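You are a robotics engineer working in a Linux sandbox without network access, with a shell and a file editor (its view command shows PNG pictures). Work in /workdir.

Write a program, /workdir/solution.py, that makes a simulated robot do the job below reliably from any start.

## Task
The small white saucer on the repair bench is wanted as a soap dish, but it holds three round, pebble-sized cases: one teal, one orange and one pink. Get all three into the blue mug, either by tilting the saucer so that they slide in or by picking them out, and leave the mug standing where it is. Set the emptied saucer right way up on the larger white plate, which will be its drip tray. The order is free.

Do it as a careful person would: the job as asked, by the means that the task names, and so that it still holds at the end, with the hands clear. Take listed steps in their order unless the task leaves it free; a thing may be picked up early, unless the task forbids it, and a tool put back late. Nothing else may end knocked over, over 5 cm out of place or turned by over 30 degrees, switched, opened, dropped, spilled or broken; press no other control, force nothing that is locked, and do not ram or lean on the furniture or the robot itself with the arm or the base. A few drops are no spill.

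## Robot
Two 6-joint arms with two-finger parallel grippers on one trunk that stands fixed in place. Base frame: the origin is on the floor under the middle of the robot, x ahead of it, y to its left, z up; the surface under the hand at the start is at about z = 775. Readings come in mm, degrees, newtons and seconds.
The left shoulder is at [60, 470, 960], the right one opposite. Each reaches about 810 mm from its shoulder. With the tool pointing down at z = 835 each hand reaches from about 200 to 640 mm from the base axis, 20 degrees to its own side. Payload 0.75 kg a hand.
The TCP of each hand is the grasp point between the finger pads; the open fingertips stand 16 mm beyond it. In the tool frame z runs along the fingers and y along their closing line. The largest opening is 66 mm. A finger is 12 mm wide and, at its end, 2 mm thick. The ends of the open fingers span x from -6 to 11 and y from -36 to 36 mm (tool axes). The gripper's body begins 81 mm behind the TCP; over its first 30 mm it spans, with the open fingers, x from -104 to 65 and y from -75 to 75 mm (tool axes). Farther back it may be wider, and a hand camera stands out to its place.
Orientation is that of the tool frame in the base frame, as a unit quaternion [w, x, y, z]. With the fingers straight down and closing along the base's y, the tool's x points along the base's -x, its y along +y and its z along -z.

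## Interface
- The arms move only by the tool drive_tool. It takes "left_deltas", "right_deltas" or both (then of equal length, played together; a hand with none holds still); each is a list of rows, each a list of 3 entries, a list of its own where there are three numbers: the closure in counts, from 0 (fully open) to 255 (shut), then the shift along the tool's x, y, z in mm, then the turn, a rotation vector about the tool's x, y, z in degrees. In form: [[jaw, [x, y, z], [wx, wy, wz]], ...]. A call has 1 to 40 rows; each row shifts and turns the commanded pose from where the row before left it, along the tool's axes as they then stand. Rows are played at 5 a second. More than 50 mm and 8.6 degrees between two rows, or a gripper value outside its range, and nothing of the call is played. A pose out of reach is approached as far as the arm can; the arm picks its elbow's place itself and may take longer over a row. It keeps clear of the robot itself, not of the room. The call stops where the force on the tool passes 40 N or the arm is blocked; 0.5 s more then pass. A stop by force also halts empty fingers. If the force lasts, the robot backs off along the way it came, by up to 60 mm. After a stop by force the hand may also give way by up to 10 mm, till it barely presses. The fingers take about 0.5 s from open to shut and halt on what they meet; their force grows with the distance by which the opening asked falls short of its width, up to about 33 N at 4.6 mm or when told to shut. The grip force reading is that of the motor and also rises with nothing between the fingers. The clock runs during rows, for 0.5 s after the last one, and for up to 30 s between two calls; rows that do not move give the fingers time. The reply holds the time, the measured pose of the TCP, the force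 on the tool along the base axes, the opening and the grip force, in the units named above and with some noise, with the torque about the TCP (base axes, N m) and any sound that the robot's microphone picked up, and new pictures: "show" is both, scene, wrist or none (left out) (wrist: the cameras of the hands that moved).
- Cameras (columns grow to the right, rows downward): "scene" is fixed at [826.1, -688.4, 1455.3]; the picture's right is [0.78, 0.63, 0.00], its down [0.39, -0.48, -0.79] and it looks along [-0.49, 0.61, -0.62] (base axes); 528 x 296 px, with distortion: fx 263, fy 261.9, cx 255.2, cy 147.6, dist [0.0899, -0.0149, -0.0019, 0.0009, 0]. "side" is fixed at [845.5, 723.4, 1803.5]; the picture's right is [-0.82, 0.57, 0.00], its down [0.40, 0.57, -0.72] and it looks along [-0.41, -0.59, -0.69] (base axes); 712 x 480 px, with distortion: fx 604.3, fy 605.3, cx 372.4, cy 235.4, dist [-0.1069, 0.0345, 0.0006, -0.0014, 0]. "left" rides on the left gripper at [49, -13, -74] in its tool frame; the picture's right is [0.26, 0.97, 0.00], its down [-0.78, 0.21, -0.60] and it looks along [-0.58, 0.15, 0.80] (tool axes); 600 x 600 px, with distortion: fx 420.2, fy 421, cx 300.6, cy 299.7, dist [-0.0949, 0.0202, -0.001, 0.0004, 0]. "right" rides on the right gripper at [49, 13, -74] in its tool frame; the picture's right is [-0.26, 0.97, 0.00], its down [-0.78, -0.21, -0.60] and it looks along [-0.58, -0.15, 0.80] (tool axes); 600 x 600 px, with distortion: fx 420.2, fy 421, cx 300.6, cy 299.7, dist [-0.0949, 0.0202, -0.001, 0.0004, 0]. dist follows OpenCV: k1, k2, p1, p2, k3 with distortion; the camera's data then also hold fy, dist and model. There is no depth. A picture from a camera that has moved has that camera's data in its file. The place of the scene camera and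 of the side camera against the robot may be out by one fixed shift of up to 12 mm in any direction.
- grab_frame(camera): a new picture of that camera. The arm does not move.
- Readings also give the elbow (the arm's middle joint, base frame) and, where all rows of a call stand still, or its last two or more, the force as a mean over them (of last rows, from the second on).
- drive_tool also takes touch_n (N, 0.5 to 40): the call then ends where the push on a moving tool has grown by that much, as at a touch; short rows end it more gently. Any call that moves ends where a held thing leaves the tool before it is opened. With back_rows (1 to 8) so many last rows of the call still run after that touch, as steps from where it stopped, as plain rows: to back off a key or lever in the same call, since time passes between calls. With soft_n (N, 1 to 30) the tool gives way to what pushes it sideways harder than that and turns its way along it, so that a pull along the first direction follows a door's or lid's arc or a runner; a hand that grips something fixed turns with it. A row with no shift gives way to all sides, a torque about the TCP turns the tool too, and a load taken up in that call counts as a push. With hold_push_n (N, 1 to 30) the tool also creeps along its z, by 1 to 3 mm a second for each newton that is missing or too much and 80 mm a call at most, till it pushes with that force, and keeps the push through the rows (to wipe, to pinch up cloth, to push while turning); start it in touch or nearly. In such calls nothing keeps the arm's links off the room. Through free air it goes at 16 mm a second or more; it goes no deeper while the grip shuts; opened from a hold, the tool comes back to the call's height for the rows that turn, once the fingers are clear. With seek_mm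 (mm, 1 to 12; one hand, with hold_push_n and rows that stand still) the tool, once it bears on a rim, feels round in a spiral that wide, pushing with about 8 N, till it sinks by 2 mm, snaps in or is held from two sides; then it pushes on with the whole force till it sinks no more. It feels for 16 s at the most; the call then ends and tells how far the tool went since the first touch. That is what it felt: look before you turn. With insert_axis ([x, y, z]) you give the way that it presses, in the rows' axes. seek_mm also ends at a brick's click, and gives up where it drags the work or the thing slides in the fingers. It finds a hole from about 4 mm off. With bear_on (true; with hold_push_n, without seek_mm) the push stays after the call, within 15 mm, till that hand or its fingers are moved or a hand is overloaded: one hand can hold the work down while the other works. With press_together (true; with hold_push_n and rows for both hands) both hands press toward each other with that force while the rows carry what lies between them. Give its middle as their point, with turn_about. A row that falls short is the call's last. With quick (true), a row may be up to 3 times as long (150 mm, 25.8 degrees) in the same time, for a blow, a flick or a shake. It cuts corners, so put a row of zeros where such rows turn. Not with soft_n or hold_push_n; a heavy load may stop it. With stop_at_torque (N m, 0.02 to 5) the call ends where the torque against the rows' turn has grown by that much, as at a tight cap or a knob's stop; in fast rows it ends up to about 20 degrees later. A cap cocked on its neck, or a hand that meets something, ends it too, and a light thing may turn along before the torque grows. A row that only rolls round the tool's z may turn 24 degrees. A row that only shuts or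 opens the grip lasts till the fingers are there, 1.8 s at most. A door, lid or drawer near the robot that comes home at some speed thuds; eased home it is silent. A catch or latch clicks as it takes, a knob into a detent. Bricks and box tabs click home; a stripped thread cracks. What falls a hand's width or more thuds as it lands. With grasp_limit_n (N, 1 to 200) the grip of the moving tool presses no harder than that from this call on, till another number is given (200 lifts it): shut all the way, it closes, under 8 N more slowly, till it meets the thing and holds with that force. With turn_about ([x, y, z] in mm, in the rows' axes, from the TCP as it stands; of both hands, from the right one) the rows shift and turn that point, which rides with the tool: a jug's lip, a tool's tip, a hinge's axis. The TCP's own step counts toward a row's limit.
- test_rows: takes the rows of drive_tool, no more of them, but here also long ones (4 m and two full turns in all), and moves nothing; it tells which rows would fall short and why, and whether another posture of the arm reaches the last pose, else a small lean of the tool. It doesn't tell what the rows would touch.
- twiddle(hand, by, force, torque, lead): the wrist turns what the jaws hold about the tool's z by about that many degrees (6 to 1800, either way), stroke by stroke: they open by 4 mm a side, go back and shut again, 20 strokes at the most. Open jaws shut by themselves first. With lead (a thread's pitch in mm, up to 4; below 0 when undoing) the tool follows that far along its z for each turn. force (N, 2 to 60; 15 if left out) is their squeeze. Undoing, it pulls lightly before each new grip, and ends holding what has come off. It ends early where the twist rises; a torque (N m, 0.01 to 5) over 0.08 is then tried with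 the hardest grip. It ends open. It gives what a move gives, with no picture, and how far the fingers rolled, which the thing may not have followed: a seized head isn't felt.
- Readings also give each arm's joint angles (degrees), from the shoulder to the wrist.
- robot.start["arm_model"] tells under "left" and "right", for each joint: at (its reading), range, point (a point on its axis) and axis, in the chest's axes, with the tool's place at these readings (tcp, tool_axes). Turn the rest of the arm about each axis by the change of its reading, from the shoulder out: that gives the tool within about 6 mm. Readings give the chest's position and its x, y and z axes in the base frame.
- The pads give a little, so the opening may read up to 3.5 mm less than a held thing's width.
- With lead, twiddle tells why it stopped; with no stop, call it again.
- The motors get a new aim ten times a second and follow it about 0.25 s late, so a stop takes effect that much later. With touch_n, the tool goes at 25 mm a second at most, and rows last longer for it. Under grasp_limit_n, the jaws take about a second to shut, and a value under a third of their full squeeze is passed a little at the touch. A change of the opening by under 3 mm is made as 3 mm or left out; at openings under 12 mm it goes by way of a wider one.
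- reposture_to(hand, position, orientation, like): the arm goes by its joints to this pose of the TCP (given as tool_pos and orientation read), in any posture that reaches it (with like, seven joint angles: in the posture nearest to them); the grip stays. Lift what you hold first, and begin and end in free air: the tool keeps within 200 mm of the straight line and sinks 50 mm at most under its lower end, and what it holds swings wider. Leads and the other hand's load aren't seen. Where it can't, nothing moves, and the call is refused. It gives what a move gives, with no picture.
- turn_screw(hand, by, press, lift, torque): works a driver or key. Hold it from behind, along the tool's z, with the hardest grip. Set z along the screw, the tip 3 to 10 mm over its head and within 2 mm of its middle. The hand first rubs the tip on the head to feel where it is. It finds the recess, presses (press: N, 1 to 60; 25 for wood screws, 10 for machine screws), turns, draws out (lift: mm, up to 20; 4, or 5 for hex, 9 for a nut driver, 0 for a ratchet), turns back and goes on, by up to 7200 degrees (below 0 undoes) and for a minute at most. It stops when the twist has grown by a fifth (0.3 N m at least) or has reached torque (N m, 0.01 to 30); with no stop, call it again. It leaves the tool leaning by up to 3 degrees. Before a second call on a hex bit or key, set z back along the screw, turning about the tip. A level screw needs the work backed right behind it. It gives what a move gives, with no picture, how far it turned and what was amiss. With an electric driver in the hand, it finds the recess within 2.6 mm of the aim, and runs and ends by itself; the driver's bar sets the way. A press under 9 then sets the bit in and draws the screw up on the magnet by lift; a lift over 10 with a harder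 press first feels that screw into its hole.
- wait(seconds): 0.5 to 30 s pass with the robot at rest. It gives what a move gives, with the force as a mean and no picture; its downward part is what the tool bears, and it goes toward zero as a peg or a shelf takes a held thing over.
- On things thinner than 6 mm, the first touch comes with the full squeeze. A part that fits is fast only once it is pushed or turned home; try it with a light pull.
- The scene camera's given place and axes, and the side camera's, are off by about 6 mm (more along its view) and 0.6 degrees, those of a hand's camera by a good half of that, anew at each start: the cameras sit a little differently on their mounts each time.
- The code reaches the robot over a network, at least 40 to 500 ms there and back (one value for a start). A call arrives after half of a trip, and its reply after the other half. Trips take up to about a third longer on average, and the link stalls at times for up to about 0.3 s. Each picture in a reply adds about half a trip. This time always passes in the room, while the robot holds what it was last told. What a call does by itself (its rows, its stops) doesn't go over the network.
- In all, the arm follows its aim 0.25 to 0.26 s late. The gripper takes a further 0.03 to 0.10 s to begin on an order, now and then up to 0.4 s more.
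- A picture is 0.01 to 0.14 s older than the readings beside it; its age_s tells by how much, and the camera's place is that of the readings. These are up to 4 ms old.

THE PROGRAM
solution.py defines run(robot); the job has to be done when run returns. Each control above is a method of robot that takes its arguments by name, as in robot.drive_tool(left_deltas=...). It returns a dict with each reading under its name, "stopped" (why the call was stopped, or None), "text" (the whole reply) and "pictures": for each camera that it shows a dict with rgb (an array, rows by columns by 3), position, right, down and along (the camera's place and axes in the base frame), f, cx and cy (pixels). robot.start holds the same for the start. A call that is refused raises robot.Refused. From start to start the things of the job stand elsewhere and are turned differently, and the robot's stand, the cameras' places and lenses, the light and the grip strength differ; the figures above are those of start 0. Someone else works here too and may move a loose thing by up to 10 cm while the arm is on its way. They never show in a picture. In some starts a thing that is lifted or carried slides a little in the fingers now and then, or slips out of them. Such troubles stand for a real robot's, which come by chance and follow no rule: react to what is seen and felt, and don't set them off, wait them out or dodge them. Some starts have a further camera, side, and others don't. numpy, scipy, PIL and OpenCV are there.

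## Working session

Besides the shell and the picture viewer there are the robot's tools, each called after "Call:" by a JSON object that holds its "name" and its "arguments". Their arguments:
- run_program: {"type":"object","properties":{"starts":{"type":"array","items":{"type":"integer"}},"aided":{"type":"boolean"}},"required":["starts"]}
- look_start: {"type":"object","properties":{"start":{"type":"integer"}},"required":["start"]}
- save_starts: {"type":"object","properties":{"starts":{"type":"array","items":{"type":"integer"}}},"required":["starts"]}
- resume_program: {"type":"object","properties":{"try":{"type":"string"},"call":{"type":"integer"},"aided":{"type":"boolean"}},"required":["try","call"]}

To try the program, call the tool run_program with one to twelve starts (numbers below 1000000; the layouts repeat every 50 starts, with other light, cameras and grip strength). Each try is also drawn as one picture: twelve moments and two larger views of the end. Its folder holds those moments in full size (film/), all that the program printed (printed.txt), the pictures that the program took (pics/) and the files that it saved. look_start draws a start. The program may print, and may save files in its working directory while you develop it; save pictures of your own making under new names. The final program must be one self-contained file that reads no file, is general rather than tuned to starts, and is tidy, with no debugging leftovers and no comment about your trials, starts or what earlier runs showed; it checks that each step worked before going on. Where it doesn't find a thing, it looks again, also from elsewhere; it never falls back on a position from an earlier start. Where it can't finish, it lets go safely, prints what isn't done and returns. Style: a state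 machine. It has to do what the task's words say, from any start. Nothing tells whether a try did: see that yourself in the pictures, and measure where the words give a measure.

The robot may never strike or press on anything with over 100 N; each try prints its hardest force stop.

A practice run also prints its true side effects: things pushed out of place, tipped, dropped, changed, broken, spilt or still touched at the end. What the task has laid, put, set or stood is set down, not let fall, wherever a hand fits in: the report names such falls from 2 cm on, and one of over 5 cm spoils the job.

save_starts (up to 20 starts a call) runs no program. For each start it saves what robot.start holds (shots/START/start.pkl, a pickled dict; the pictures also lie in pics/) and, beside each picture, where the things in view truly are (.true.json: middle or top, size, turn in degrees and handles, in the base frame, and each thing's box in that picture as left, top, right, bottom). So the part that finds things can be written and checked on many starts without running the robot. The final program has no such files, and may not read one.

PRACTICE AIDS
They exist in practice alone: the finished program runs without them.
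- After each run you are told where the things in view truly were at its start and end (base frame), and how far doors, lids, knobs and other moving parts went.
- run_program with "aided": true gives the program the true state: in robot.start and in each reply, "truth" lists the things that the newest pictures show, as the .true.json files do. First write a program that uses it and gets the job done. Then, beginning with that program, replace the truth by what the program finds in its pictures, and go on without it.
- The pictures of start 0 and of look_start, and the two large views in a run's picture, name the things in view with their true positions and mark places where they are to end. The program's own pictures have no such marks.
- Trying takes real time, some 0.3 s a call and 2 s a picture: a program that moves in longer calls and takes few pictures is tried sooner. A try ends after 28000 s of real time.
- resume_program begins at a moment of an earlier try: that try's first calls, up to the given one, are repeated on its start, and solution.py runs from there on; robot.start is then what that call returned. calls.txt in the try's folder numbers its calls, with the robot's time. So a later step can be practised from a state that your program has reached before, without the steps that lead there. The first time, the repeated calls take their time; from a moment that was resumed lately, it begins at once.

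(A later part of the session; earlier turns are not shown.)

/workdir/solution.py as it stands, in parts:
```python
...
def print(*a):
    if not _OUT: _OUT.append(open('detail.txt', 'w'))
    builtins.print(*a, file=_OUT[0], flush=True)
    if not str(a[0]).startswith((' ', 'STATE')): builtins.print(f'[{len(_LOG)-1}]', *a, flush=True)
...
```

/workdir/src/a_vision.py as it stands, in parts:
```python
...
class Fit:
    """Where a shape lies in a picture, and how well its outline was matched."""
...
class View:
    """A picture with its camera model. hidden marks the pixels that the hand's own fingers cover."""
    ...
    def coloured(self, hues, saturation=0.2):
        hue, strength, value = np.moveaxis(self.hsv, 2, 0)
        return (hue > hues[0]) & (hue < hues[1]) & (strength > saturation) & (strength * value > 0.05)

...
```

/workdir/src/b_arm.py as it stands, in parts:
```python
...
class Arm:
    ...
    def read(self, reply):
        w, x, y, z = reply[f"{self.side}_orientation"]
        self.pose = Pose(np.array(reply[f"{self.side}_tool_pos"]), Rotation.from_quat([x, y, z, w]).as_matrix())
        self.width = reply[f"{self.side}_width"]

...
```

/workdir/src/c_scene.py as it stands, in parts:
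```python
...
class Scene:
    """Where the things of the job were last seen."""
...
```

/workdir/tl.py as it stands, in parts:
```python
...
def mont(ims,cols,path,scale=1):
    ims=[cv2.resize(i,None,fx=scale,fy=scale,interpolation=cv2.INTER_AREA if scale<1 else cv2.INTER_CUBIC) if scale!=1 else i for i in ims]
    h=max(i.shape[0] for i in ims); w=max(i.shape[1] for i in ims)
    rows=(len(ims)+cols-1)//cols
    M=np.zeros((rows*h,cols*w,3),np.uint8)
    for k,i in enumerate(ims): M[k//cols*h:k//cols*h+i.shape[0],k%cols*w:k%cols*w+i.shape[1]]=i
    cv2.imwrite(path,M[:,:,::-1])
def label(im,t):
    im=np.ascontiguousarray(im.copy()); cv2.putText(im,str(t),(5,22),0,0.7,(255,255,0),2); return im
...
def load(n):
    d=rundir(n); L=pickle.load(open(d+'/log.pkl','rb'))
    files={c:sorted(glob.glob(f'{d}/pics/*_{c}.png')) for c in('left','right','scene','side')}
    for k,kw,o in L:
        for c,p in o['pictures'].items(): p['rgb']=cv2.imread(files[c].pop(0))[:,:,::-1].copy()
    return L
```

```bash
cd /workdir && cat src/c_scene.py
```

```text
# ---------------------------------------------------------------- the scene

RIMS = {"plate": PLATE, "saucer": SAUCER, "mug": MUG}
RIM_HEIGHTS = {"plate": (20.0,), "saucer": (65.0, 23.0), "mug": (95.0,)}    # the saucer on its tape roll, or off it
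HOLLOWS = {"saucer": (14.0, 38.0), "plate": (13.0, 65.0)}    # depth under the rim, radius of the floor
SAUCER_UNDERSIDE = ((36.0, -20.0), (74.0, -3.0))
HANDLE_RADIUS, HANDLE_Z = 78.0, BENCH_Z + 87.0
TAPE_RADIUS, TAPE_Z = 58.0, BENCH_Z + 48.0


def middle(case):
    return case.top - 10.0 * case.axis


def gap(points, centre, radius, top):
    """Distance of points from an upright cylinder; negative inside it."""
    beside = np.hypot(points[..., 0] - centre[0], points[..., 1] - centre[1]) - radius
    above = points[..., 2] - top
    return np.where((beside > 0) & (above > 0), np.hypot(beside, above), np.maximum(beside, above))


class Scene:
    """Where the things of the job were last seen."""

    def __init__(self):
        self.rims, self.cases, self.in_mug = {}, {}, set()
        self.edge = self.tape_roll = None
        self.failed_grasps = []

    def inside(self, name, points):
        """The height of a dish's inner face under points."""
        depth, floor = HOLLOWS[name]
        rim, radius = self.rims[name], RIMS[name].radius
        offset = np.asarray(points)[..., :2] - rim.top[:2]
        sunk = np.clip((radius - np.linalg.norm(offset, axis=-1)) / (radius - floor), 0, 1)
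        return rim.top[2] - depth * sunk - offset @ rim.axis[:2] / rim.axis[2]

    def in_saucer(self, case):
        return apart(case.top, self.rims["saucer"].top) < SAUCER.radius and case.top[2] > self.rims["saucer"].top[2] - 15

    def seat(self):
        """Where the saucer's rim is to be."""
        return Fit(self.rims["plate"].top + 9.0 * UP, UP)

    def clearance(self, points, but=None):
        """Distance of points from the bench and from all things on it but one case."""
        gaps = [points[..., 2] - BENCH_Z]
        for name, rim in self.rims.items():
            if name != but:
                top = self.inside(name, points) if name in HOLLOWS else rim.top[2]
                gaps.append(gap(points, rim.top, RIMS[name].radius, top))
        if self.tape_roll is not None:
            gaps.append(gap(points, self.tape_roll, TAPE_RADIUS, TAPE_Z))
        for name, case in self.cases.items():
            if name != but:
                gaps.append(gap(points, middle(case), 18.0, middle(case)[2] + 18.0 - 8.0 * abs(case.axis[2])))
        return np.min(gaps, axis=0)

    def room(self, pose, opening, but=None):
        """The gripper's least clearance, as a share of the margin it needs. The mug's handle may point any way."""
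        local = gripper_points(opening)
        points, margins = pose.place(local), 5.0 + 0.13 * (TIPS[2] - local[:, 2])
        handle = np.maximum(gap(points, self.rims["mug"].top, HANDLE_RADIUS, HANDLE_Z) / margins, 0.15)
        return float(min(np.min(self.clearance(points, but) / margins), handle.min(), 1.0))

    def find_rim(self, view, name, near=None, rise=8.0, least=0.62):
        """The best fit of a dish's or the mug's rim, anywhere or about where it was, or None."""
        shape, heights = RIMS[name], BENCH_Z + np.array(RIM_HEIGHTS[name])

        def guesses():
            if near:
                yield near.top, near.axis
                yield slid(view, shape, near)
            for z in heights:
                yield from ((top, UP) for top in ring_candidates(view, shape, z, near and near.top, 150.0))

        def is_another(fit):
            """A rim looks just like a larger one farther away."""
            return any(np.linalg.norm(view.position + (fit.top - view.position) * RIMS[other].radius / shape.radius
                                      - rim.top) < 40 for other, rim in self.rims.items() if other != name)

        fits = []
        for top, axis in guesses():
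            fit = fit_shape(view, shape, top, axis, 10.0, rise)
            if fit.matched > least and fit.seen > 0.25 and np.abs(fit.top[2] - heights).min() < 35 and not is_another(fit):
                fits.append(fit)
                if near and fit.matched > 0.88:
                    break
        return max(fits, key=lambda fit: fit.matched * fit.seen ** 0.3, default=None)

    def find_saucer_on_plate(self, view):
        """White on white, the saucer is best told by the ring in its middle."""
        plate = self.rims["plate"].top
        fits = [fit_shape(view, WELL, plate + [dx, dy, -7.0], UP, 12.0, 2.0, least=4.0)
                for dx, dy in itertools.product(range(-60, 61, 15), repeat=2) if np.hypot(dx, dy) < 65]
        well = max(fits, key=lambda fit: fit.matched * fit.seen)
        return replace(well, top=well.top + 13.0 * well.axis) if well.matched * well.seen > 0.6 else None

    def under_pixel(self, view, pixel, height):
        """Where the ray of a pixel is the given height over what lies beneath it."""
        for name in HOLLOWS:
            if name in self.rims:
                point = self.rims[name].top
                for _ in range(3):
                    point = view.on_plane(pixel, self.inside(name, point) + height)
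                if apart(point, self.rims[name].top) < RIMS[name].radius - 8:
                    return point
        return view.on_plane(pixel, BENCH_Z + height)

    def find_case(self, view, name):
        """The best fit of a case that lies flat or stands on edge outside the mug, or None."""
        shape = CASES[name]
        masks = {other: view.coloured(other) for other in CASES}
        own = masks.pop(name) & (view.hidden == 0) & (view.cover(body_points(MUG, self.rims["mug"].top)) == 0)
        rows, columns = np.nonzero(own)
        if len(rows):
            own[rows, columns] = view.on_plane(np.c_[columns, rows], BENCH_Z)[:, 0] > self.edge
        others = cv2.morphologyEx(np.any(list(masks.values()), axis=0).astype(np.uint8), cv2.MORPH_OPEN, np.ones((5, 5)))
        count, labels, stats, centres = cv2.connectedComponentsWithStats(
            cv2.morphologyEx(own.astype(np.uint8), cv2.MORPH_OPEN, np.ones((3, 3))))
        best, best_overlap = None, 0.6
        for index in 1 + np.argsort(-stats[1:, cv2.CC_STAT_AREA])[:6]:
            blob, guess = labels == index, self.under_pixel(view, centres[index], 10.0)
            expected = view.cover(body_points(shape, guess + 10.0 * UP)).sum()
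            if not (self.edge < guess[0] < WORK_X[1] and 0.3 * expected < blob.sum() < 1.7 * expected):
                continue
            on_edge = self.under_pixel(view, centres[index], 18.0)
            rise = 1.5 if guess[2] > BENCH_Z + 11.0 else 4.0
            for centre, axis in [(guess, UP)] + [(on_edge, heading(azimuth)) for azimuth in range(0, 180, 30)]:
                fit = fit_shape(view, shape, centre + 10.0 * axis, axis, 7.0, rise, 6.0, skip=others, least=5.0)
                cover = (view.cover(body_points(shape, fit.top, fit.axis)) > others) & (view.hidden == 0)
                overlap = (cover & blob).sum() / (cover | blob).sum()
                if overlap > best_overlap and fit.matched > 0.5:
                    best, best_overlap = fit, overlap + 0.15 * (axis is UP)
                if best_overlap > 0.92:
                    return best
        return best

    def seen_in_mug(self, view, name):
        mug = self.rims["mug"].top
        opening = view.cover(mug + revolve(((33.0, 0.0),))) > view.hidden
        return (view.coloured(name) & opening).sum() > 0.02 * max(opening.sum(), 1000)


# ---------------------------------------------------------------- planning

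@dataclass(frozen=True)
class Grasp:
    score: float
    arm: Arm = None
    name: str = None
    axes: np.ndarray = None
    opening: float = 0.0
    room: float = -np.inf


def grasp_point(case, axes):
    """Where the fingertips go: just under the case's middle, and past it the more the fingers lean."""
    lean = at_height(axes[:, 2], 0.0)
    return middle(case) + 8.0 * lean + (5.0 * np.linalg.norm(lean) - 2.5) * UP


def tool_directions(arm, point):
    azimuth = bearing(point - arm.shoulder)
    for tilt in (0, 10, 20, 25, 30, 35, 40, 45, 50):
        for aside, roll in itertools.product(range(-90, 90, 10), (0, 180)):
            yield pointing(azimuth + aside, tilt, roll), tilt / 200 + abs(aside + roll) / 4000


def plan_grasp(arm, scene, name):
    """The roomiest way for an arm to take a case across its round side or by its faces."""
    case, best = scene.cases[name], Grasp(-np.inf)
    for axes, cost in tool_directions(arm, case.top):
        alike = sum(failed.name == name and np.trace(failed.axes.T @ axes) > 2.8 for failed in scene.failed_grasps)
        cost += 0.3 * max(alike - 1, 0)
        askew = abs(axes[:, 1] @ case.axis)
        pose = Pose(grasp_point(case, axes) - axes @ TIPS, axes)
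        if 1.0 - cost > best.score and not 0.25 < askew < 0.98 and arm.reaches(pose):
            opening = 48.0 if askew < 0.5 else 42.0
            room = scene.room(pose, opening, but=name)
            if room - cost > best.score and arm.reaches(pose.backed(100.0)):
                best = Grasp(room - cost, arm, name, axes, opening, room)
    return best


def drop_point(mug, axes):
    """Where the fingertips go: just inside the mug's mouth, and past its middle the more the fingers lean."""
    return mug.top + 15.0 * at_height(axes[:, 2], 0.0) + 8.0 * axes[2, 2] * UP


def plan_drop(arm, scene):
    """The most upright tool axes with which an arm gets into the mug, or None."""
    mug = scene.rims["mug"]
    for tilt in (0, 10, 20, 30):
        axes = pointing(bearing(mug.top - arm.shoulder), tilt)
        pose = Pose(drop_point(mug, axes) - axes @ TIPS, axes)
        if arm.reaches(pose, pose.backed(90.0)):
            return axes
    return None


def plan_next_pick(arms, scene):
    """The first grasp of the roomiest order. An arm that can't reach the mug has to pass the case on."""
    drops = [plan_drop(arm, scene) for arm in arms]
    costs = [0.65 if axes is None else 0.7 * np.hypot(*axes[:2, 2]) for axes in drops]

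    @functools.cache
    def best(name, rest):
        later = copy.copy(scene)
        later.cases = {other: scene.cases[other] for other in (name, *rest)}
        grasps = [plan_grasp(arm, later, name) for arm in arms]
        return max((replace(grasp, score=grasp.score - cost) for grasp, cost in zip(grasps, costs)),
                   key=lambda grasp: grasp.score)

    def merit(grasps):
        scores = np.array([grasp.score for grasp in grasps])
        return np.sum(np.clip(scores, -2.0, 0.6) + 0.1 * np.maximum(scores, 0.0)) + 0.01 * scores[0]

    return max(([best(name, frozenset(order[k + 1:])) for k, name in enumerate(order)]
                for order in itertools.permutations(scene.cases)), key=merit)[0]


def plan_pinch(arm, scene, saucer, opening):
    """Tool axes for a hand that holds the saucer's edge where the saucer lies.

    The fingers close from above and below with the camera on the upper side, and point somewhat aside, which keeps
    the wrist bent. The flattest pitch with room under the gripper is taken.
    """
    side = np.sign(arm.mount.position[1])
    for pitch, aside in itertools.product(range(28, 60, 2), (25, 35, 15, 45, 55, 70)):
        level = pointing(bearing(saucer.top - arm.shoulder) + side * aside, 90.0 - pitch, side * 90.0)
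        axes = turn(swing(UP, saucer.axis)) @ level
        pose = Pose(rim_point(saucer, axes) - axes @ TIPS, axes)
        if arm.reaches(pose, pose.backed(100.0), pose.moved(90.0 * UP)):
            body = pose.place(gripper_points(opening)[gripper_points(opening)[:, 2] < -40])
            if scene.clearance(body, but="saucer").min() > 13.0:
                return axes
    raise Setback("there is no room for a hand at the saucer's edge")


def rim_point(saucer, axes):
    """Where the fingertips go: on the saucer's wall, a pad's length in from its near edge."""
    inward = unit(axes[:, 2] - (axes[:, 2] @ saucer.axis) * saucer.axis)
    return saucer.top - 58.0 * inward - 8.5 * saucer.axis


def plan_aside(arms, scene, arm, axes):
    """A free place on the bench that both arms reach, and the tool axes turned about the vertical to suit it."""
    upright = turn([0, 0, -arm.posture(arm.pose)[0]]) @ axes
    places = level_grid(scene.edge + np.arange(60, 161, 20), np.arange(-160, 201, 20), BENCH_Z).reshape(-1, 3)
    options = []
    for place, aside in itertools.product(places, range(-60, 61, 30)):
        pose = Pose(place + 25.0 * UP, turn([0, 0, bearing(place - arm.shoulder) + aside]) @ upright)
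        free = [apart(place, rim.top) - RIMS[name].radius - 35 * (name == "mug") for name, rim in scene.rims.items()]
        free += [apart(place, case.top) - 18.0 for case in scene.cases.values()]
        cost = max(apart(place, other.shoulder) for other in arms) / 600 + abs(aside) / 3000
        if arm.reaches(pose, pose.moved(60.0 * UP)):
            options.append((min(min(free) / 70, scene.room(pose, 48.0)) - cost, place, pose.axes))
    if not options:
        raise Setback("there is no place to pass the case on")
    return max(options, key=lambda option: option[0])[1:]
```

```bash
cd /workdir && cat src/d_job.py
```

```text
# ---------------------------------------------------------------- the job

SEARCH_PLACES = [np.array([x, y, BENCH_Z]) for x in (400.0, 570.0) for y in (-330.0, -110.0, 110.0, 330.0)]
MOST_STEPS, MOST_SETBACKS = 100, 10


@dataclass
class Load:
    """What a hand holds and the pose where it took it; of the saucer also its rim in the tool frame."""
    arm: Arm
    name: str
    taken_at: Pose
    rim: Fit = None

    def placed(self, pose=None):
        hand = self.arm.true(pose)
        return Fit(hand.place(self.rim.top), hand.axes @ self.rim.axis)


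class Job:
    """The state machine. Each state does one step, checks it, and returns the next state or raises a Setback."""

    def __init__(self, robot):
        self.robot, self.scene, self.arms = robot, Scene(), []
        self.arms += [Arm(robot, side, self.arms) for side in ("left", "right")]
        self.fixed_cameras = [camera for camera in ("side", "scene") if camera in robot.start["pictures"]]
        self.grasp = self.load = None
        self.refuted = {name: [] for name in RIMS}
        self.plate_offsets, self.let_go_in_mug = {}, set()
        self.saucer_lifted = self.saucer_set = False

    def run(self):
        state, setbacks = self.survey, 0
        for step in itertools.count():
            if step == MOST_STEPS:
                state, setbacks = self.give_up, max(setbacks, MOST_SETBACKS)
            try:
                state = state()
            except (Setback, self.robot.Refused) as setback:
                print(f"Setback: {setback}")
                setbacks += 1
                if setbacks > MOST_SETBACKS + 2:
                    state = self.report
                else:
                    state = self.recover if setbacks <= MOST_SETBACKS else self.give_up
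            if state is None:
                return

    # -- looking

    def by_distance(self, point):
        return sorted(self.arms, key=lambda arm: apart(arm.shoulder, point))

    def use(self, arm):
        for other in self.arms:
            if other is not arm:
                other.park()
        return arm

    def fixed_view(self, camera):
        return View(self.robot.grab_frame(camera=camera)["pictures"][camera])

    def look_down(self, point, distance=220, arm=None):
        arm = self.use(self.load.arm if self.load else arm or self.by_distance(point)[0])
        if not self.load:
            arm.opening = WIDEST
        arm.travel(arm.viewpoint(point, distance))
        return arm, arm.look()

    def track(self, arm, view, name, least=0.62):
        """Find a rim about where it was in a hand's picture. Returns whether it is there."""
        rim = self.scene.find_rim(view, name, self.scene.rims[name], least=least)
        if rim:
            self.scene.rims[name] = arm.level(view, rim)
        return rim is not None

    def confirm(self, arm, view, name):
        """Find a rim that has to be in a hand's picture. Returns how far it is from where it was."""
        known = self.scene.rims[name].top
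        if not self.track(arm, view, name):
            self.refuted[name].append(known)
            raise Setback(f"the {name} is not where it was")
        return apart(known, self.scene.rims[name].top)

    def track_all(self, arm, view):
        for name, rim in list(self.scene.rims.items()):
            if view.shows(view.project(body_points(RIMS[name], rim.top))).mean() > 0.3:
                self.track(arm, view, name, least=0.8)

    def overviews(self, missing):
        """Pictures from the fixed cameras, again with the arms out of their way, then from the hands all over."""
        yield from ((None, self.fixed_view(camera)) for camera in self.fixed_cameras)
        self.use(self.load and self.load.arm)
        yield from ((None, self.fixed_view(camera)) for camera in self.fixed_cameras)
        last_seen = [self.scene.rims[name].top for name in missing if name in self.scene.rims]
        yield from self.sweep(last_seen + sorted(SEARCH_PLACES, key=lambda place: -place[1]))

    def sweep(self, places):
        for place in places:
            yield self.look_down(place, 340)

    def see_held_saucer(self):
        """Find how the saucer sits in the fingers. Returns whether it is seen there."""
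        arm = self.load.arm
        view, hand, near = arm.look(), arm.true(), self.load.placed()
        for top, axis in ((near.top, near.axis), slid(view, SAUCER, near)):
            fit = fit_shape(view, SAUCER, top, axis, 10.0, 15.0, 10.0)
            tips = (hand.place(TIPS) - fit.top) @ turn(swing(UP, fit.axis))
            if fit.matched > 0.82 and fit.seen > 0.2 and np.hypot(np.hypot(*tips[:2]) - 60.0, tips[2] + 8.0) < 17.0:
                self.load.rim = Fit(hand.local(fit.top), fit.axis @ hand.axes)
                return True
        return False

    def holds(self):
        if self.load.name == "saucer":
            return self.see_held_saucer() or self.load.arm.width > 0.8
        return 15.0 < self.load.arm.width < 42.0

    def witness_plate(self, witness):
        """The plate as the idle hand and the fixed cameras see it, for as long as they are asked."""
        for camera in (witness.side, *self.fixed_cameras):
            view = witness.look() if camera == witness.side else self.fixed_view(camera)
            offset = self.plate_offsets.get(camera, 0.0)
            if self.load:
                saucer = self.load.placed()
                view.hidden |= grown(view.cover(body_points(SAUCER, saucer.top - offset, saucer.axis)), 3)
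            rim = self.scene.find_rim(view, "plate", Fit(self.scene.rims["plate"].top - offset, UP), 2.0)
            if rim:
                yield camera, (witness.level(view, rim) if camera == witness.side else rim).top

    def plate_moved(self, witness):
        """Follow the plate, which the carried saucer hides from the hand that carries it."""
        plate = self.scene.rims["plate"].top
        for camera, top in self.witness_plate(witness):
            if camera in self.plate_offsets:
                top = at_height(top + self.plate_offsets[camera], plate[2])
                if apart(top, plate) > 12.0:
                    self.scene.rims["plate"] = Fit(top, UP)
                return apart(top, plate) > 12.0
        raise Setback("the plate is not seen")

    # -- states

    def survey(self):
        """Find the plate, the saucer and the mug roughly."""
        missing = [name for name in RIMS if not (name == "saucer" and self.saucer_set)]
        for arm, view in self.overviews(missing):
            if not arm and not self.scene.edge:
                self.scene.edge = bench_edge(view)
            for name in list(missing):
                rim = self.scene.find_rim(view, name, rise=8.0 if arm else 2.0, least=0.8 if name == "mug" else 0.68)
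                if rim and (arm or sum(apart(rim.top, place) < 30 for place in self.refuted[name]) < 2):
                    self.scene.rims[name] = Fit((arm.level(view, rim) if arm else rim).top, UP)
                    missing.remove(name)
            if not missing:
                self.scene.edge = self.scene.edge or min(rim.top[0] for rim in self.scene.rims.values()) - 50.0
                return self.deposit if self.load else self.inspect
        raise Setback(f"not found: {', '.join(missing)}")

    def inspect(self):
        """Find the cases that are not yet in the mug: in the saucer, where they were, or wherever they fell.

        One that was let go in the mug and shows nowhere is hidden by the mug's wall."""
        scene = self.scene
        last_seen, scene.cases = scene.cases, {}

        def note(view):
            for name in set(CASES) - scene.in_mug - set(scene.cases):
                case = scene.find_case(view, name)
                if case:
                    scene.cases[name] = case
            return len(scene.cases) + len(scene.in_mug) == len(CASES)

        complete = False
        if not self.saucer_set:
            arm, view = self.look_down(scene.rims["saucer"].top, arm=self.by_distance(scene.rims["mug"].top)[0])
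            self.confirm(arm, view, "saucer")
            complete = note(view)
        places = [middle(case) for name, case in last_seen.items() if name not in scene.cases] + [scene.rims["mug"].top]
        places += sorted(SEARCH_PLACES, key=lambda place: apart(place, places[-1]))
        while places and not complete:
            place = places.pop(0)
            arm, view = self.look_down(place, 220 if place[2] > BENCH_Z else 300)
            self.track_all(arm, view)
            scene.in_mug |= {name for name in set(CASES) - set(scene.cases) if scene.seen_in_mug(view, name)}
            complete = note(view)
        scene.in_mug |= self.let_go_in_mug - set(scene.cases)
        self.let_go_in_mug.clear()
        self.grasp = plan_next_pick(self.arms, scene) if scene.cases else None
        if self.grasp and self.grasp.room > -0.5:
            return self.pick
        if not self.saucer_set and not any(scene.in_saucer(case) for case in scene.cases.values()):
            return self.take_saucer
        return self.withdraw

    def pick(self):
        """Take the planned case, looking at it again on the way in."""
        grasp, scene = self.grasp, self.scene
        arm, name = self.use(grasp.arm), grasp.name

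        def goal():
            return arm.bringing(TIPS, grasp_point(scene.cases[name], grasp.axes), grasp.axes)

        scene.failed_grasps.append(grasp)
        arm.opening = grasp.opening
        arm.travel(goal().backed(100.0))
        for leeway, distance in ((45.0, 35.0), (15.0, 0.0)):
            view = arm.look()
            self.track_all(arm, view)
            case = scene.find_case(view, name)
            if not case or apart(middle(case), middle(scene.cases[name])) > leeway:
                raise Setback(f"the {name} case is not where it was")
            scene.cases[name] = case
            if distance:
                arm.glide(goal().backed(distance))
        arm.arrive(goal().position)
        arm.grip(0.0)
        self.load = Load(arm, name, arm.pose)
        arm.glide(arm.aim.moved(45.0 * UP))
        if not self.holds():
            raise Setback(f"the {name} case is not in the fingers")
        scene.failed_grasps.pop()
        del scene.cases[name]
        return self.deposit

    def put_aside(self):
        """Set the case down where the arm that reaches the mug can take it."""
        arm, name = self.load.arm, self.load.name
        place, axes = plan_aside(self.arms, self.scene, arm, self.load.taken_at.axes)
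        goal = arm.bringing(TIPS, place + 7.5 * UP, axes)
        arm.travel(goal.moved(25.0 * UP), step=25.0)
        arm.lower_to_touch(goal.position[2])
        self.let_go(48.0)
        arm.back_off(25.0)
        self.scene.cases[name] = Fit(place + 20.0 * UP, UP)
        return self.inspect

    def deposit(self):
        """Lower the case into the mug's mouth and let it go there."""
        arm, name, scene = self.load.arm, self.load.name, self.scene
        axes = plan_drop(arm, scene)
        if axes is None:
            return self.put_aside

        def goal():
            return arm.bringing(TIPS, drop_point(scene.rims["mug"], axes), axes)

        def mug_moved():
            view = arm.look()
            view.hidden |= grown(view.coloured(name), 4)
            return self.confirm(arm, view, "mug")

        arm.travel(goal().backed(90.0), step=25.0)
        if mug_moved() > 45.0:
            return self.deposit
        arm.glide(goal().backed(40.0))
        if mug_moved() > 15.0:
            raise Setback("the mug has moved")
        arm.arrive(goal().position)
        if mug_moved() > 12.0:
            raise Setback("the mug has moved")
        self.let_go(arm.width + 7.0)
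        self.let_go_in_mug.add(name)
        arm.shift(-90.0 * axes[:, 2], 25.0)
        arm.opening = WIDEST
        view = arm.look()
        if self.track(arm, view, "mug") and scene.seen_in_mug(view, name):
            scene.in_mug.add(name)
        return self.inspect

    def take_saucer(self):
        """Measure the plate in the posture of setting down, then pinch the saucer's edge and lift it."""
        scene = self.scene
        arm, witness = self.by_distance(scene.rims["plate"].top)
        self.use(arm).opening = 32.0
        if scene.rims["saucer"].top[2] > TAPE_Z:
            scene.tape_roll = scene.rims["saucer"].top

        def pinch(saucer, axes):
            return arm.bringing(TIPS, rim_point(saucer, axes), axes)

        arm.travel(pinch(scene.seat(), plan_pinch(arm, scene, scene.seat(), 14.0)).backed(100.0))
        witness.opening = WIDEST
        witness.travel(witness.viewpoint(scene.rims["plate"].top, 480))
        if self.confirm(arm, arm.look(), "plate") > 50.0:
            return self.take_saucer
        self.plate_offsets = {}
        self.plate_offsets = {camera: scene.rims["plate"].top - top for camera, top in self.witness_plate(witness)}

        def saucer():
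            return replace(scene.rims["saucer"], axis=UP)

        axes = wanted = plan_pinch(arm, scene, saucer(), arm.opening)
        arm.travel(pinch(saucer(), axes).backed(100.0))
        for leeway, distance in ((55.0, 42.0), (15.0, 0.0)):
            if self.confirm(arm, arm.look(), "saucer") > leeway:
                raise Setback("the saucer has moved")
            if distance:
                axes = arm.unskewed(wanted)
                arm.glide(pinch(saucer(), axes).backed(distance))
        arm.arrive(pinch(saucer(), axes).position)
        arm.grip(0.0)
        hand, rim = arm.true(), scene.rims["saucer"]
        self.load, self.saucer_lifted = Load(arm, "saucer", arm.pose, Fit(hand.local(rim.top), rim.axis @ hand.axes)), True
        arm.shift(70.0 * UP, 12.0)
        if not self.holds():
            raise Setback("the saucer is not in the fingers")
        return self.set_saucer

    def set_saucer(self):
        """Lower the saucer onto the plate till its far side bears, then ease the near side down and draw back."""
        load, scene = self.load, self.scene
        arm, witness = load.arm, next(other for other in self.arms if other is not load.arm)
        axes = arm.unskewed(plan_pinch(arm, scene, scene.seat(), 14.0))

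        def goal():
            underside = load.rim.top + revolve(SAUCER_UNDERSIDE) @ turn(swing(UP, load.rim.axis)).T
            pose = arm.bringing(load.rim.top - 10.0 * load.rim.axis, scene.rims["plate"].top, axes)
            points = arm.true(pose).place(underside)
            return pose.moved(-UP * np.min(points[:, 2] - scene.inside("plate", points)))

        arm.travel(goal().moved(50.0 * UP), step=15.0, height=arm.aim.position[2])
        if not self.holds():
            raise Setback("the saucer is not in the fingers")
        if self.plate_moved(witness):
            return self.set_saucer
        arm.glide(goal().moved(22.0 * UP), 10.0)
        self.see_held_saucer()
        arm.arrive(goal().position, 4.0)
        if self.plate_moved(witness):
            raise Setback("the plate has moved")
        self.let_go(14.0)
        lower_tip = min(arm.true().place(TIPS + [0.0, side * 7.0, 0.0])[2] for side in (-1, 1))
        arm.shift(min(scene.rims["plate"].top[2] - 2.0 - lower_tip, 0.0) * UP, 4.0)
        back = -unit(at_height(axes[:, 2], 0.0))
        arm.shift(30.0 * back + 12.0 * UP, 5.0)
        arm.shift(20.0 * back + 50.0 * UP, 15.0)
        return self.check_saucer

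    def check_saucer(self):
        """See from above that the saucer lies in the plate's middle."""
        scene = self.scene
        arm, view = self.look_down(scene.rims["plate"].top, 260)
        self.saucer_lifted = False
        self.confirm(arm, view, "plate")
        saucer = scene.find_saucer_on_plate(view)
        if not saucer:
            raise Setback("the saucer is not on the plate")
        if apart(saucer.top, scene.rims["plate"].top) > 30.0:
            scene.rims["saucer"] = saucer
            return self.take_saucer
        self.saucer_set = True
        del scene.rims["saucer"]
        return self.withdraw if len(scene.in_mug) == len(CASES) else self.inspect

    def let_go(self, opening):
        self.load.arm.grip(opening)
        self.load = None

    def recover(self):
        """Back away from whatever went wrong, see what the hands hold, and go on from there."""
        if self.load and not self.holds():
            self.let_go(32.0)
        for arm in self.arms:
            if arm.pose.position[2] < TRAVEL_Z - 40.0:
                arm.back_off(0.0 if self.load and self.load.name == "saucer" else 35.0)
        if self.load and self.load.name == "saucer":
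            return self.set_saucer
        return self.check_saucer if self.saucer_lifted else self.survey

    def give_up(self):
        """Put back what is held."""
        if self.load:
            arm, origin = self.load.arm, self.load.taken_at
            arm.travel(origin.moved(25.0 * UP), step=15.0)
            arm.lower_to_touch(origin.position[2])
            self.let_go(arm.width + 14.0)
            arm.back_off(35.0)
        return self.withdraw

    def withdraw(self):
        self.use(None)
        return self.report

    def report(self):
        for name in CASES:
            if name not in self.scene.in_mug:
                print(f"Not done: the {name} case was not seen in the mug.")
        if not self.saucer_set:
            print("Not done: the saucer was not seen on the plate.")


def run(robot):
    Job(robot).run()
```

```bash
cd /workdir && cat off.py tl.py ed.py tiles.py && ls runs | tail -40 && ls runs/016_start106 runs/016_start106/pics | head -40 && cat runs/016_start106/printed.txt
```

```text
import sys,time
from tl import *
from t_coarse import tops
exec(''.join(open(f'src/{f}').read() for f in ('a_vision.py','b_arm.py','c_scene.py')))
np.set_printoptions(precision=1,suppress=True,linewidth=200)
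class R: pass
def arms(s=0):
    r=R(); r.start=start(s); A=[]; A+=[Arm(r,k,A) for k in('left','right')]; return A
import pickle, json, glob, numpy as np, os
def truth(s):
    out={}
    for f in glob.glob(f'shots/{s}/pics/*.true.json'):
        for t in json.load(open(f))['things']:
            key=(t['name'],tuple(t['centre']))
            out[key]=t
    return list(out.values())
def start(s): return pickle.load(open(f'shots/{s}/start.pkl','rb'))
import cv2
def mont(ims,cols,path,scale=1):
    ims=[cv2.resize(i,None,fx=scale,fy=scale,interpolation=cv2.INTER_AREA if scale<1 else cv2.INTER_CUBIC) if scale!=1 else i for i in ims]
    h=max(i.shape[0] for i in ims); w=max(i.shape[1] for i in ims)
    rows=(len(ims)+cols-1)//cols
    M=np.zeros((rows*h,cols*w,3),np.uint8)
    for k,i in enumerate(ims): M[k//cols*h:k//cols*h+i.shape[0],k%cols*w:k%cols*w+i.shape[1]]=i
    cv2.imwrite(path,M[:,:,::-1])
def label(im,t):
    im=np.ascontiguousarray(im.copy()); cv2.putText(im,str(t),(5,22),0,0.7,(255,255,0),2); return im
def rundir(n): return sorted(glob.glob(f'/workdir/runs/{int(n):03d}_*'))[0]
def load(n):
    d=rundir(n); L=pickle.load(open(d+'/log.pkl','rb'))
    files={c:sorted(glob.glob(f'{d}/pics/*_{c}.png')) for c in('left','right','scene','side')}
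    for k,kw,o in L:
        for c,p in o['pictures'].items(): p['rgb']=cv2.imread(files[c].pop(0))[:,:,::-1].copy()
    return L
def sub(path, old, new):
    s=open(path).read()
    assert s.count(old)==1, (path, old, s.count(old))
    open(path,'w').write(s.replace(old,new))
A,B,C,D,Z=('src/a_vision.py','src/b_arm.py','src/c_scene.py','src/d_job.py','src/z_dev.py')
import sys,pickle,cv2,glob
from tl import mont
# tiles.py DIR n1,n2,... | lo-hi  [cols]
d=sys.argv[1]
T=pickle.load(open(d+'/tiles.pkl','rb'))
a=sys.argv[2] if len(sys.argv)>2 else '0-9999'
if '-' in a: lo,hi=map(int,a.split('-')); want=range(lo,hi+1)
else: want=list(map(int,a.split(',')))
ims=[cv2.imdecode(j,1) for n,j in T if n in want]
cols=int(sys.argv[3]) if len(sys.argv)>3 else (3 if len(ims)<=6 else 4 if len(ims)<=12 else 6)
mont(ims,cols,'v/a.png',min(1,1400/(600*cols))); print([n for n,j in T])
005_start0
006_start10
007_start0
008_start0
009_start0
010_start0
011_start0
012_start0
013_start1
013_start2
013_start3
013_start4
014_start11
014_start15
014_start5
014_start8
015_start5
015_start51
015_start53
015_start57
015_start60
015_start62
015_start65
015_start71
015_start72
015_start74
015_start77
015_start78
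016_start100
016_start102
016_start104
016_start106
016_start109
016_start110
016_start113
016_start115
016_start119
016_start123
016_start127
016_start128
runs/016_start106:
calls.txt
detail.txt
film
film.png
finds.pkl
log.pkl
pics
printed.txt
solution.py
tiles.pkl

runs/016_start106/pics:
000_left.json
000_left.png
000_right.json
000_right.png
000_scene.json
000_scene.png
000_side.json
000_side.png
001_side.json
001_side.png
005_left.json
005_left.png
008_left.json
008_left.png
010_left.json
010_left.png
018_left.json
018_left.png
020_left.json
020_left.png
023_left.json
023_left.png
026_left.json
026_left.png
029_left.json
029_left.png
032_left.json
[27] Setback: the teal case is not where it was
[37] Setback: the teal case is not where it was
[113] TRAIL sur ins pic dep ins pic REC sur ins pic REC sur ins pic dep ins pic dep ins tak tak set che wit REP | MB 195
```

```bash
cd /workdir && cat > rp.py <<'EOF'
exec(open('off.py').read())
import tl
def loadrun(d):
    tl.rundir=lambda n: d
    return tl.load(0), pickle.load(open(d+'/finds.pkl','rb'))
def rebuild(L,r):
    pics=L[r['n']][2]['pictures']
    cam=min(pics,key=lambda c: np.linalg.norm(np.array(pics[c]['position'])-r['position']))
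    v=View(pics[cam]); v.raw=pics[cam]['rgb']; v.cam=cam
    v.position,v.axes,v.hidden=r['position'],r['axes'],cv2.imdecode(r['hidden'],0)
    s=Scene(); s.edge=r['edge']; s.rims={k:Fit(*f) for k,f in r['rims'].items()}; s.in_mug=r['in_mug']
    return v,s
EOF
cat > t_teal.py <<'EOF'
exec(open('rp.py').read())
ims=[]
for d in sorted(glob.glob('runs/016_*')):
    L,F=loadrun(d)
    for r in F:
        if r['kind']=='case' and r['result'] is None:
            print(d,r['n'],r['name'])
            if r['name']=='teal' and d[-3:] in('106','109','113'):
                v,s=rebuild(L,r)
                m=v.coloured('teal')
                im=v.raw.copy(); im2=im.copy(); im2[m]=(255,0,0)
                ims+= [label(im,f"{d[-3:]} {r['n']}"),im2]
mont(ims[:12],4,'v/a.png',0.58)
EOF
python3 t_teal.py; grep -c "in mug? teal False" runs/016*/detail.txt
```

```text
runs/016_start106 27 teal
runs/016_start106 37 teal
runs/016_start109 28 teal
runs/016_start109 38 teal
runs/016_start113 25 teal
runs/016_start113 31 teal
runs/016_start115 42 teal
runs/016_start115 44 teal
runs/016_start115 46 teal
runs/016_start115 48 teal
runs/016_start115 51 teal
runs/016_start115 53 teal
runs/016_start115 56 teal
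runs/016_start115 58 teal
runs/016_start115 61 teal
runs/016_start115 63 teal
runs/016_start127 43 teal
runs/016_start100/detail.txt:0
runs/016_start102/detail.txt:0
runs/016_start104/detail.txt:0
runs/016_start106/detail.txt:0
runs/016_start109/detail.txt:0
runs/016_start110/detail.txt:0
runs/016_start113/detail.txt:0
runs/016_start115/detail.txt:10
runs/016_start119/detail.txt:0
runs/016_start123/detail.txt:0
runs/016_start127/detail.txt:1
runs/016_start128/detail.txt:0
```

View /workdir/v/a.png

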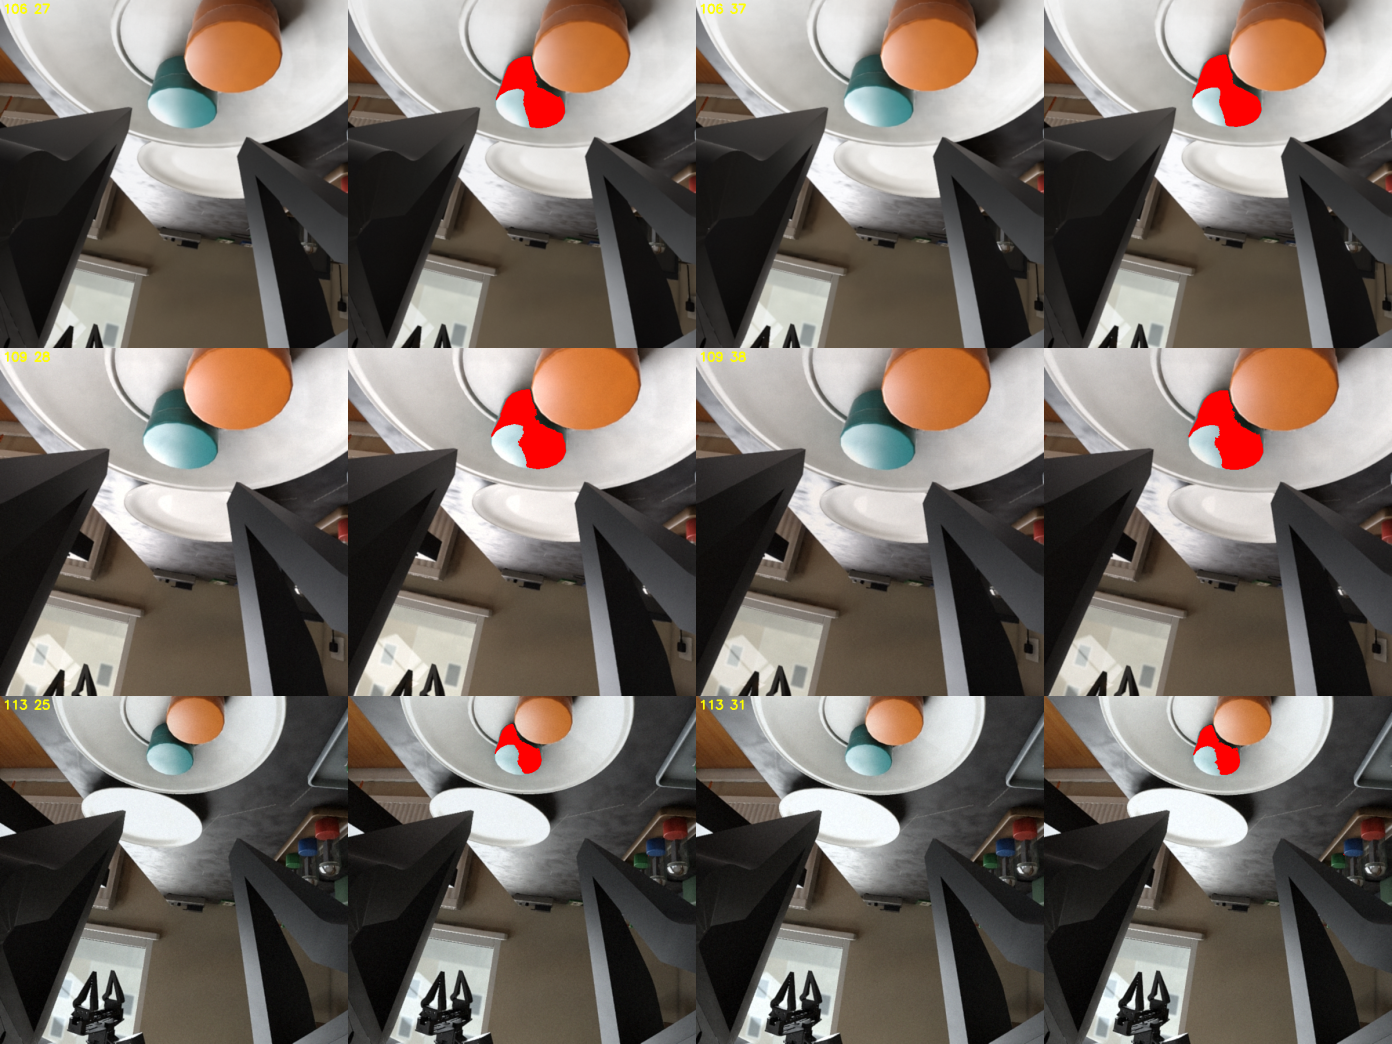

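```bash
cd /workdir && cat runs/016_start115/printed.txt; sed -n '/\[3[0-9]\]/,/\[6[5-9]\]/p' runs/016_start115/detail.txt | cut -c1-170 | head -120; python3 tiles.py runs/016_start115 25-66
```

```text
[168] TRAIL sur ins pic dep put ins pic dep ins pic dep put ins pic dep ins pic dep put ins pic dep ins tak set che wit REP | MB 215
   [30] t=77.0 l n=5 p [ 393.  -130.4  811.4] q [ 64  58  52 -15  35  23] F [-2  2 -9] w 33.9 32.9  
STATE deposit in mug []
   [31] t=81.0 l n=16 p [491.8  75.  955.8] q [42 36 59  0 67  0] F [ 20 -20   0] w 33.9 32.5  
   [32] t=82.3 l n=2 p [491.6  75.3 955.9] q [42 35 59  0 67  0] F [ 18 -17   1] w 33.9 33.2  PIC
      mug [509.3  68.7 877.4] tilt [ 0.4 -1.1] m 0.92 s 0.67 0.1s
      -> [508.1  68.2 877.2] skew [-3.5  1.3] mount [ 48.2  -9.2 -71.8]
   [33] t=84.5 l n=5 p [501.6  73.4 931.3] q [42 37 62  0 60 -1] F [ 3 -3  7] w 33.9 33.1  
   [34] t=85.8 l n=2 p [501.5  73.6 930.4] q [42 37 62  0 60 -1] F [ 1 -3  5] w 33.9 33.2  PIC
      mug [507.1  67.5 875.5] tilt [1.6 0.2] m 0.92 s 0.72 0.0s
      -> [507.2  66.3 875.7] skew [-4.3  0.3] mount [ 48.2  -9.2 -71.8]
   [35] t=88.7 l n=9 p [508.9  67.6 882. ] q [42 42 62  0 56 -1] F [-11  10   2] w 33.9 33.5  
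   [36] t=90.0 l n=2 p [510.6  66.1 880.6] q [42 42 62  0 56 -1] F [-19  18  -2] w 33.9 32.9  
      left over [-0.8 -0.6  3.6]
   [37] t=91.2 l n=2 p [510.7  66.  880.8] q [42 42 62  0 56 -1] F [-16  16   0] w 33.9 32.5  PIC
      mug [506.2  66.  873.3] tilt [-0.4 -0.5] m 0.89 s 0.73 0.2s
      -> [506.2  66.  873.3] skew [-4.2  0.8] mount [ 48.2  -9.2 -71.8]
   [38] t=93.8 l n=5 p [510.2  65.1 881. ] q [42 42 62  1 56 -1] F [-8  6  1] w 40.9 0.1  
   [39] t=95.6 l n=5 p [488.9  84.7 945.6] q [42 34 64  1 63 -1] F [ 18 -17   0] w 40.9 0.0  
   [40] t=97.1 l n=2 p [488.2  85.1 945.6] q [42 34 64  1 64 -1] F [ 14 -13  -2] w 65.8 0.0  PIC
      mug [507.4  67.8 876.3] tilt [ 0.8 -0.6] m 0.97 s 1.00 0.0s
      -> [506.8  67.1 876.3] skew [-4.8  0.8] mount [ 48.2  -9.2 -71.8]
      in mug? teal False
STATE inspect in mug []
   [41] t=99.7 l n=7 p [413.4   6.6 945.9] q [53 43 47  0 80  4] F [-18  25  -7] w 65.8 0.2  
   [42] t=101.0 l n=2 p [413.4   6.4 946. ] q [53 43 47  0 80  4] F [-17  24  -6] w 65.8 0.1  PIC
      saucer [529.3 -75.6 842.5] tilt [ 0.8 -0.4] m 1.00 s 0.83 0.0s
      -> [528.6 -76.8 842.7] skew [-5.3  0.4] mount [ 48.2  -9.2 -71.8]
      teal NOT FOUND 0.0s
      pink [510.  -65.7 847.4] tilt [0.5 1.7] m 1.00 s 0.84 0.1s
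      orange [548.4 -64.3 847.6] tilt [-2.  -1.5] m 1.00 s 0.80 0.1s
   [43] t=103.7 l n=7 p [408.8 116.5 938.4] q [46 24 80  0 67  4] F [ 15 -17   2] w 65.8 0.0  
   [44] t=105.0 l n=2 p [408.7 116.7 938.5] q [46 24 80  0 67  4] F [ 15 -16   0] w 65.8 0.0  PIC
      saucer [528.3 -77.8 844.7] tilt [ 0.  -0.5] m 1.00 s 0.78 0.0s
      -> [527.5 -77.9 843.9] skew [-5.4  0.7] mount [ 48.2  -9.2 -71.8]
      mug [503.8  68.2 877.3] tilt [ 0.1 -0.5] m 0.95 s 1.00 0.0s
      -> [503.6  68.2 877. ] skew [-5.5  0.8] mount [ 48.2  -9.2 -71.8]
      in mug? teal False
      teal NOT FOUND 0.0s
   [45] t=107.2 l n=5 p [466.3 142.7 961.5] q [39 35 57  0 88  3] F [-21  16  -6] w 65.8 0.1  
   [46] t=108.5 l n=2 p [466.5 142.6 961.6] q [39 35 57  0 88  3] F [-18  15  -6] w 65.8 0.1  PIC
      saucer [532.6 -72.8 842.6] tilt [ 0.5 -0.2] m 1.00 s 0.38 0.0s
      -> [532.4 -73.3 843.3] skew [-5.4  0.7] mount [ 48.2  -9.2 -71.8]
      mug [510.4  71.1 876.5] tilt [-0.3 -0.7] m 0.97 s 0.92 0.0s
      -> [509.7  71.3 875.9] skew [-5.6  1.2] mount [ 48.2  -9.2 -71.8]
      in mug? teal False
      teal NOT FOUND 0.0s
   [47] t=111.2 l n=7 p [346.8 129.4 969.8] q [50 26 71  1 94  3] F [ 11 -11  -1] w 65.8 0.1  
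   [48] t=112.4 l n=2 p [346.6 129.5 970. ] q [50 26 71  1 94  3] F [ 10 -12  -1] w 65.8 0.1  PIC
      plate [ 463.1 -278.5  801.6] tilt [0.9 0.1] m 1.00 s 0.48 0.0s
      -> [ 463.4 -280.4  806.5] skew [-5.6  0.5] mount [ 48.2  -9.2 -71.8]
      saucer [530.9 -74.8 843.2] tilt [ 0.4 -0.4] m 0.99 s 1.00 0.0s
      -> [530.4 -75.3 843.3] skew [-6.   0.5] mount [ 48.2  -9.2 -71.8]
      mug [504.2  69.7 878. ] tilt [ 0.2 -0.7] m 0.98 s 1.00 0.0s
      -> [503.9  69.6 877.5] skew [-6.1  0.6] mount [ 48.2  -9.2 -71.8]
      in mug? teal False
      teal NOT FOUND 0.0s
   [49] t=116.3 l n=13 p [ 304.1  403.3 1078.2] q [ 15 -20 107   1  93   0] F [14 -4  6] w 65.8 0.1  
   [50] t=120.2 r n=14 p [ 468.8 -150.4  961.1] q [38 35 58  0 88  3] F [-20 -16  -6] w 65.8 0.1  
   [51] t=121.4 r n=2 p [ 468.8 -149.9  961.2] q [38 35 58  0 88  3] F [-18 -14  -6] w 65.8 0.0  PIC
      plate [ 466.  -282.1  801.7] tilt [0.7 2. ] m 1.00 s 0.38 0.1s
      -> [ 469.3 -283.4  802.7] skew [-2.6  0.6] mount [ 48.8  13.9 -72.4]
      saucer [528.3 -67.5 843.8] tilt [ 1.  -1.2] m 1.00 s 0.75 0.1s
      -> [526.3 -69.2 841.6] skew [-2.6  1.9] mount [ 48.8  13.9 -72.4]
      in mug? teal False
      teal NOT FOUND 0.0s
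   [52] t=124.1 r n=7 p [ 348.9 -132.5  968.2] q [49 26 72  0 94  3] F [15 16  0] w 65.8 0.0  
   [53] t=125.4 r n=2 p [ 348.7 -132.7  968.3] q [49 26 72  0 94  3] F [14 16  0] w 65.8 0.0  PIC
      plate [ 465.5 -282.1  798.1] tilt [-0.4  0.7] m 1.00 s 0.43 0.0s
      -> [ 467.2 -281.4  798.7] skew [-2.7  1.2] mount [ 48.8  13.9 -72.4]
      saucer [526.9 -65.5 843.3] tilt [ 0.7 -0.2] m 1.00 s 1.00 0.0s
      -> [526.7 -66.8 842.3] skew [-3.   1.7] mount [ 48.8  13.9 -72.4]
      mug [499.   67.1 878.3] tilt [-0.6  0. ] m 1.00 s 1.00 0.0s
      -> [498.9  67.4 878.9] skew [-2.9  1.6] mount [ 48.8  13.9 -72.4]
      in mug? teal False
      teal NOT FOUND 0.0s
   [54] t=129.4 r n=13 p [ 304.3 -405.3 1078.2] q [ 15 -20 107   0  93   0] F [11  5  4] w 65.8 0.1  
   [55] t=132.5 l n=11 p [510.1 319.  981.5] q [18 32 59  1 99  3] F [-24   8  -7] w 65.8 0.0  
   [56] t=133.7 l n=2 p [510.2 318.8 981.7] q [18 32 59  1 99  3] F [-21   8  -7] w 65.8 0.0  PIC
      in mug? teal False
      teal NOT FOUND 0.0s
   [57] t=136.5 l n=8 p [375.5 311.9 979.2] q [26 15 89  2 98  3] F [18 -8  2] w 65.8 0.1  
   [58] t=137.8 l n=2 p [375.3 311.9 979.2] q [26 14 89  2 98  3] F [15 -6  1] w 65.8 0.2  PIC
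      in mug? teal False
      teal NOT FOUND 0.0s
   [59] t=140.6 l n=8 p [ 304.6  405.1 1077.6] q [ 14 -20 107   1  93  -1] F [13 -4  6] w 65.8 0.1  
   [60] t=143.7 r n=11 p [ 511.3 -323.4  981.7] q [18 32 59  1 99  2] F [-22  -7  -7] w 65.8 0.1  
   [61] t=145.0 r n=2 p [ 511.5 -323.2  981.9] q [18 32 59  1 99  2] F [-22  -9  -5] w 65.8 0.0  PIC
      plate [ 465.6 -288.   798.5] tilt [1.6 0.1] m 1.00 s 0.54 0.0s
      -> [ 465.7 -289.   798.2] skew [-3.   1.5] mount [ 48.8  13.9 -72.4]
      in mug? teal False
      teal NOT FOUND 0.0s
   [62] t=147.9 r n=8 p [ 377.8 -316.2  979.5] q [25 14 89  1 98  3] F [18  8  1] w 65.8 0.0  
   [63] t=149.1 r n=2 p [ 377.6 -316.2  979.5] q [25 14 89  1 97  3] F [15  6  1] w 65.8 0.1  PIC
      plate [ 465.1 -282.9  798.6] tilt [0.2 1.2] m 1.00 s 0.76 0.0s
      -> [ 468.4 -283.4  800.2] skew [-3.3  0.5] mount [ 48.8  13.9 -72.4]
      in mug? teal False
      teal NOT FOUND 0.0s
      PLAN pink right 0.26 room 1.0 posture [  43.1  572.4  847.4   -3.6   -9.3 -158.8] 0.2s
STATE pick in mug ['teal']
   [64] t=155.7 r n=26 p [488.7 -74.6 952.1] q [  44   44   43   -4   83 -157] F [-21 -21  -7] w 47.9 0.0  
   [65] t=157.0 r n=2 p [488.8 -74.5 952.2] q [  44   44   43   -4   83 -157] F [-18 -19  -5] w 47.9 0.0  PIC
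[1, 4, 7, 9, 22, 24, 26, 32, 34, 37, 40, 42, 44, 46, 48, 51, 53, 56, 58, 61, 63, 65, 67, 82, 84, 86, 91, 93, 96, 99, 101, 104, 106, 119, 121, 123, 128, 130, 132, 135, 137, 141, 142, 143, 144, 146, 148, 152, 154, 155, 157, 160, 167]
```

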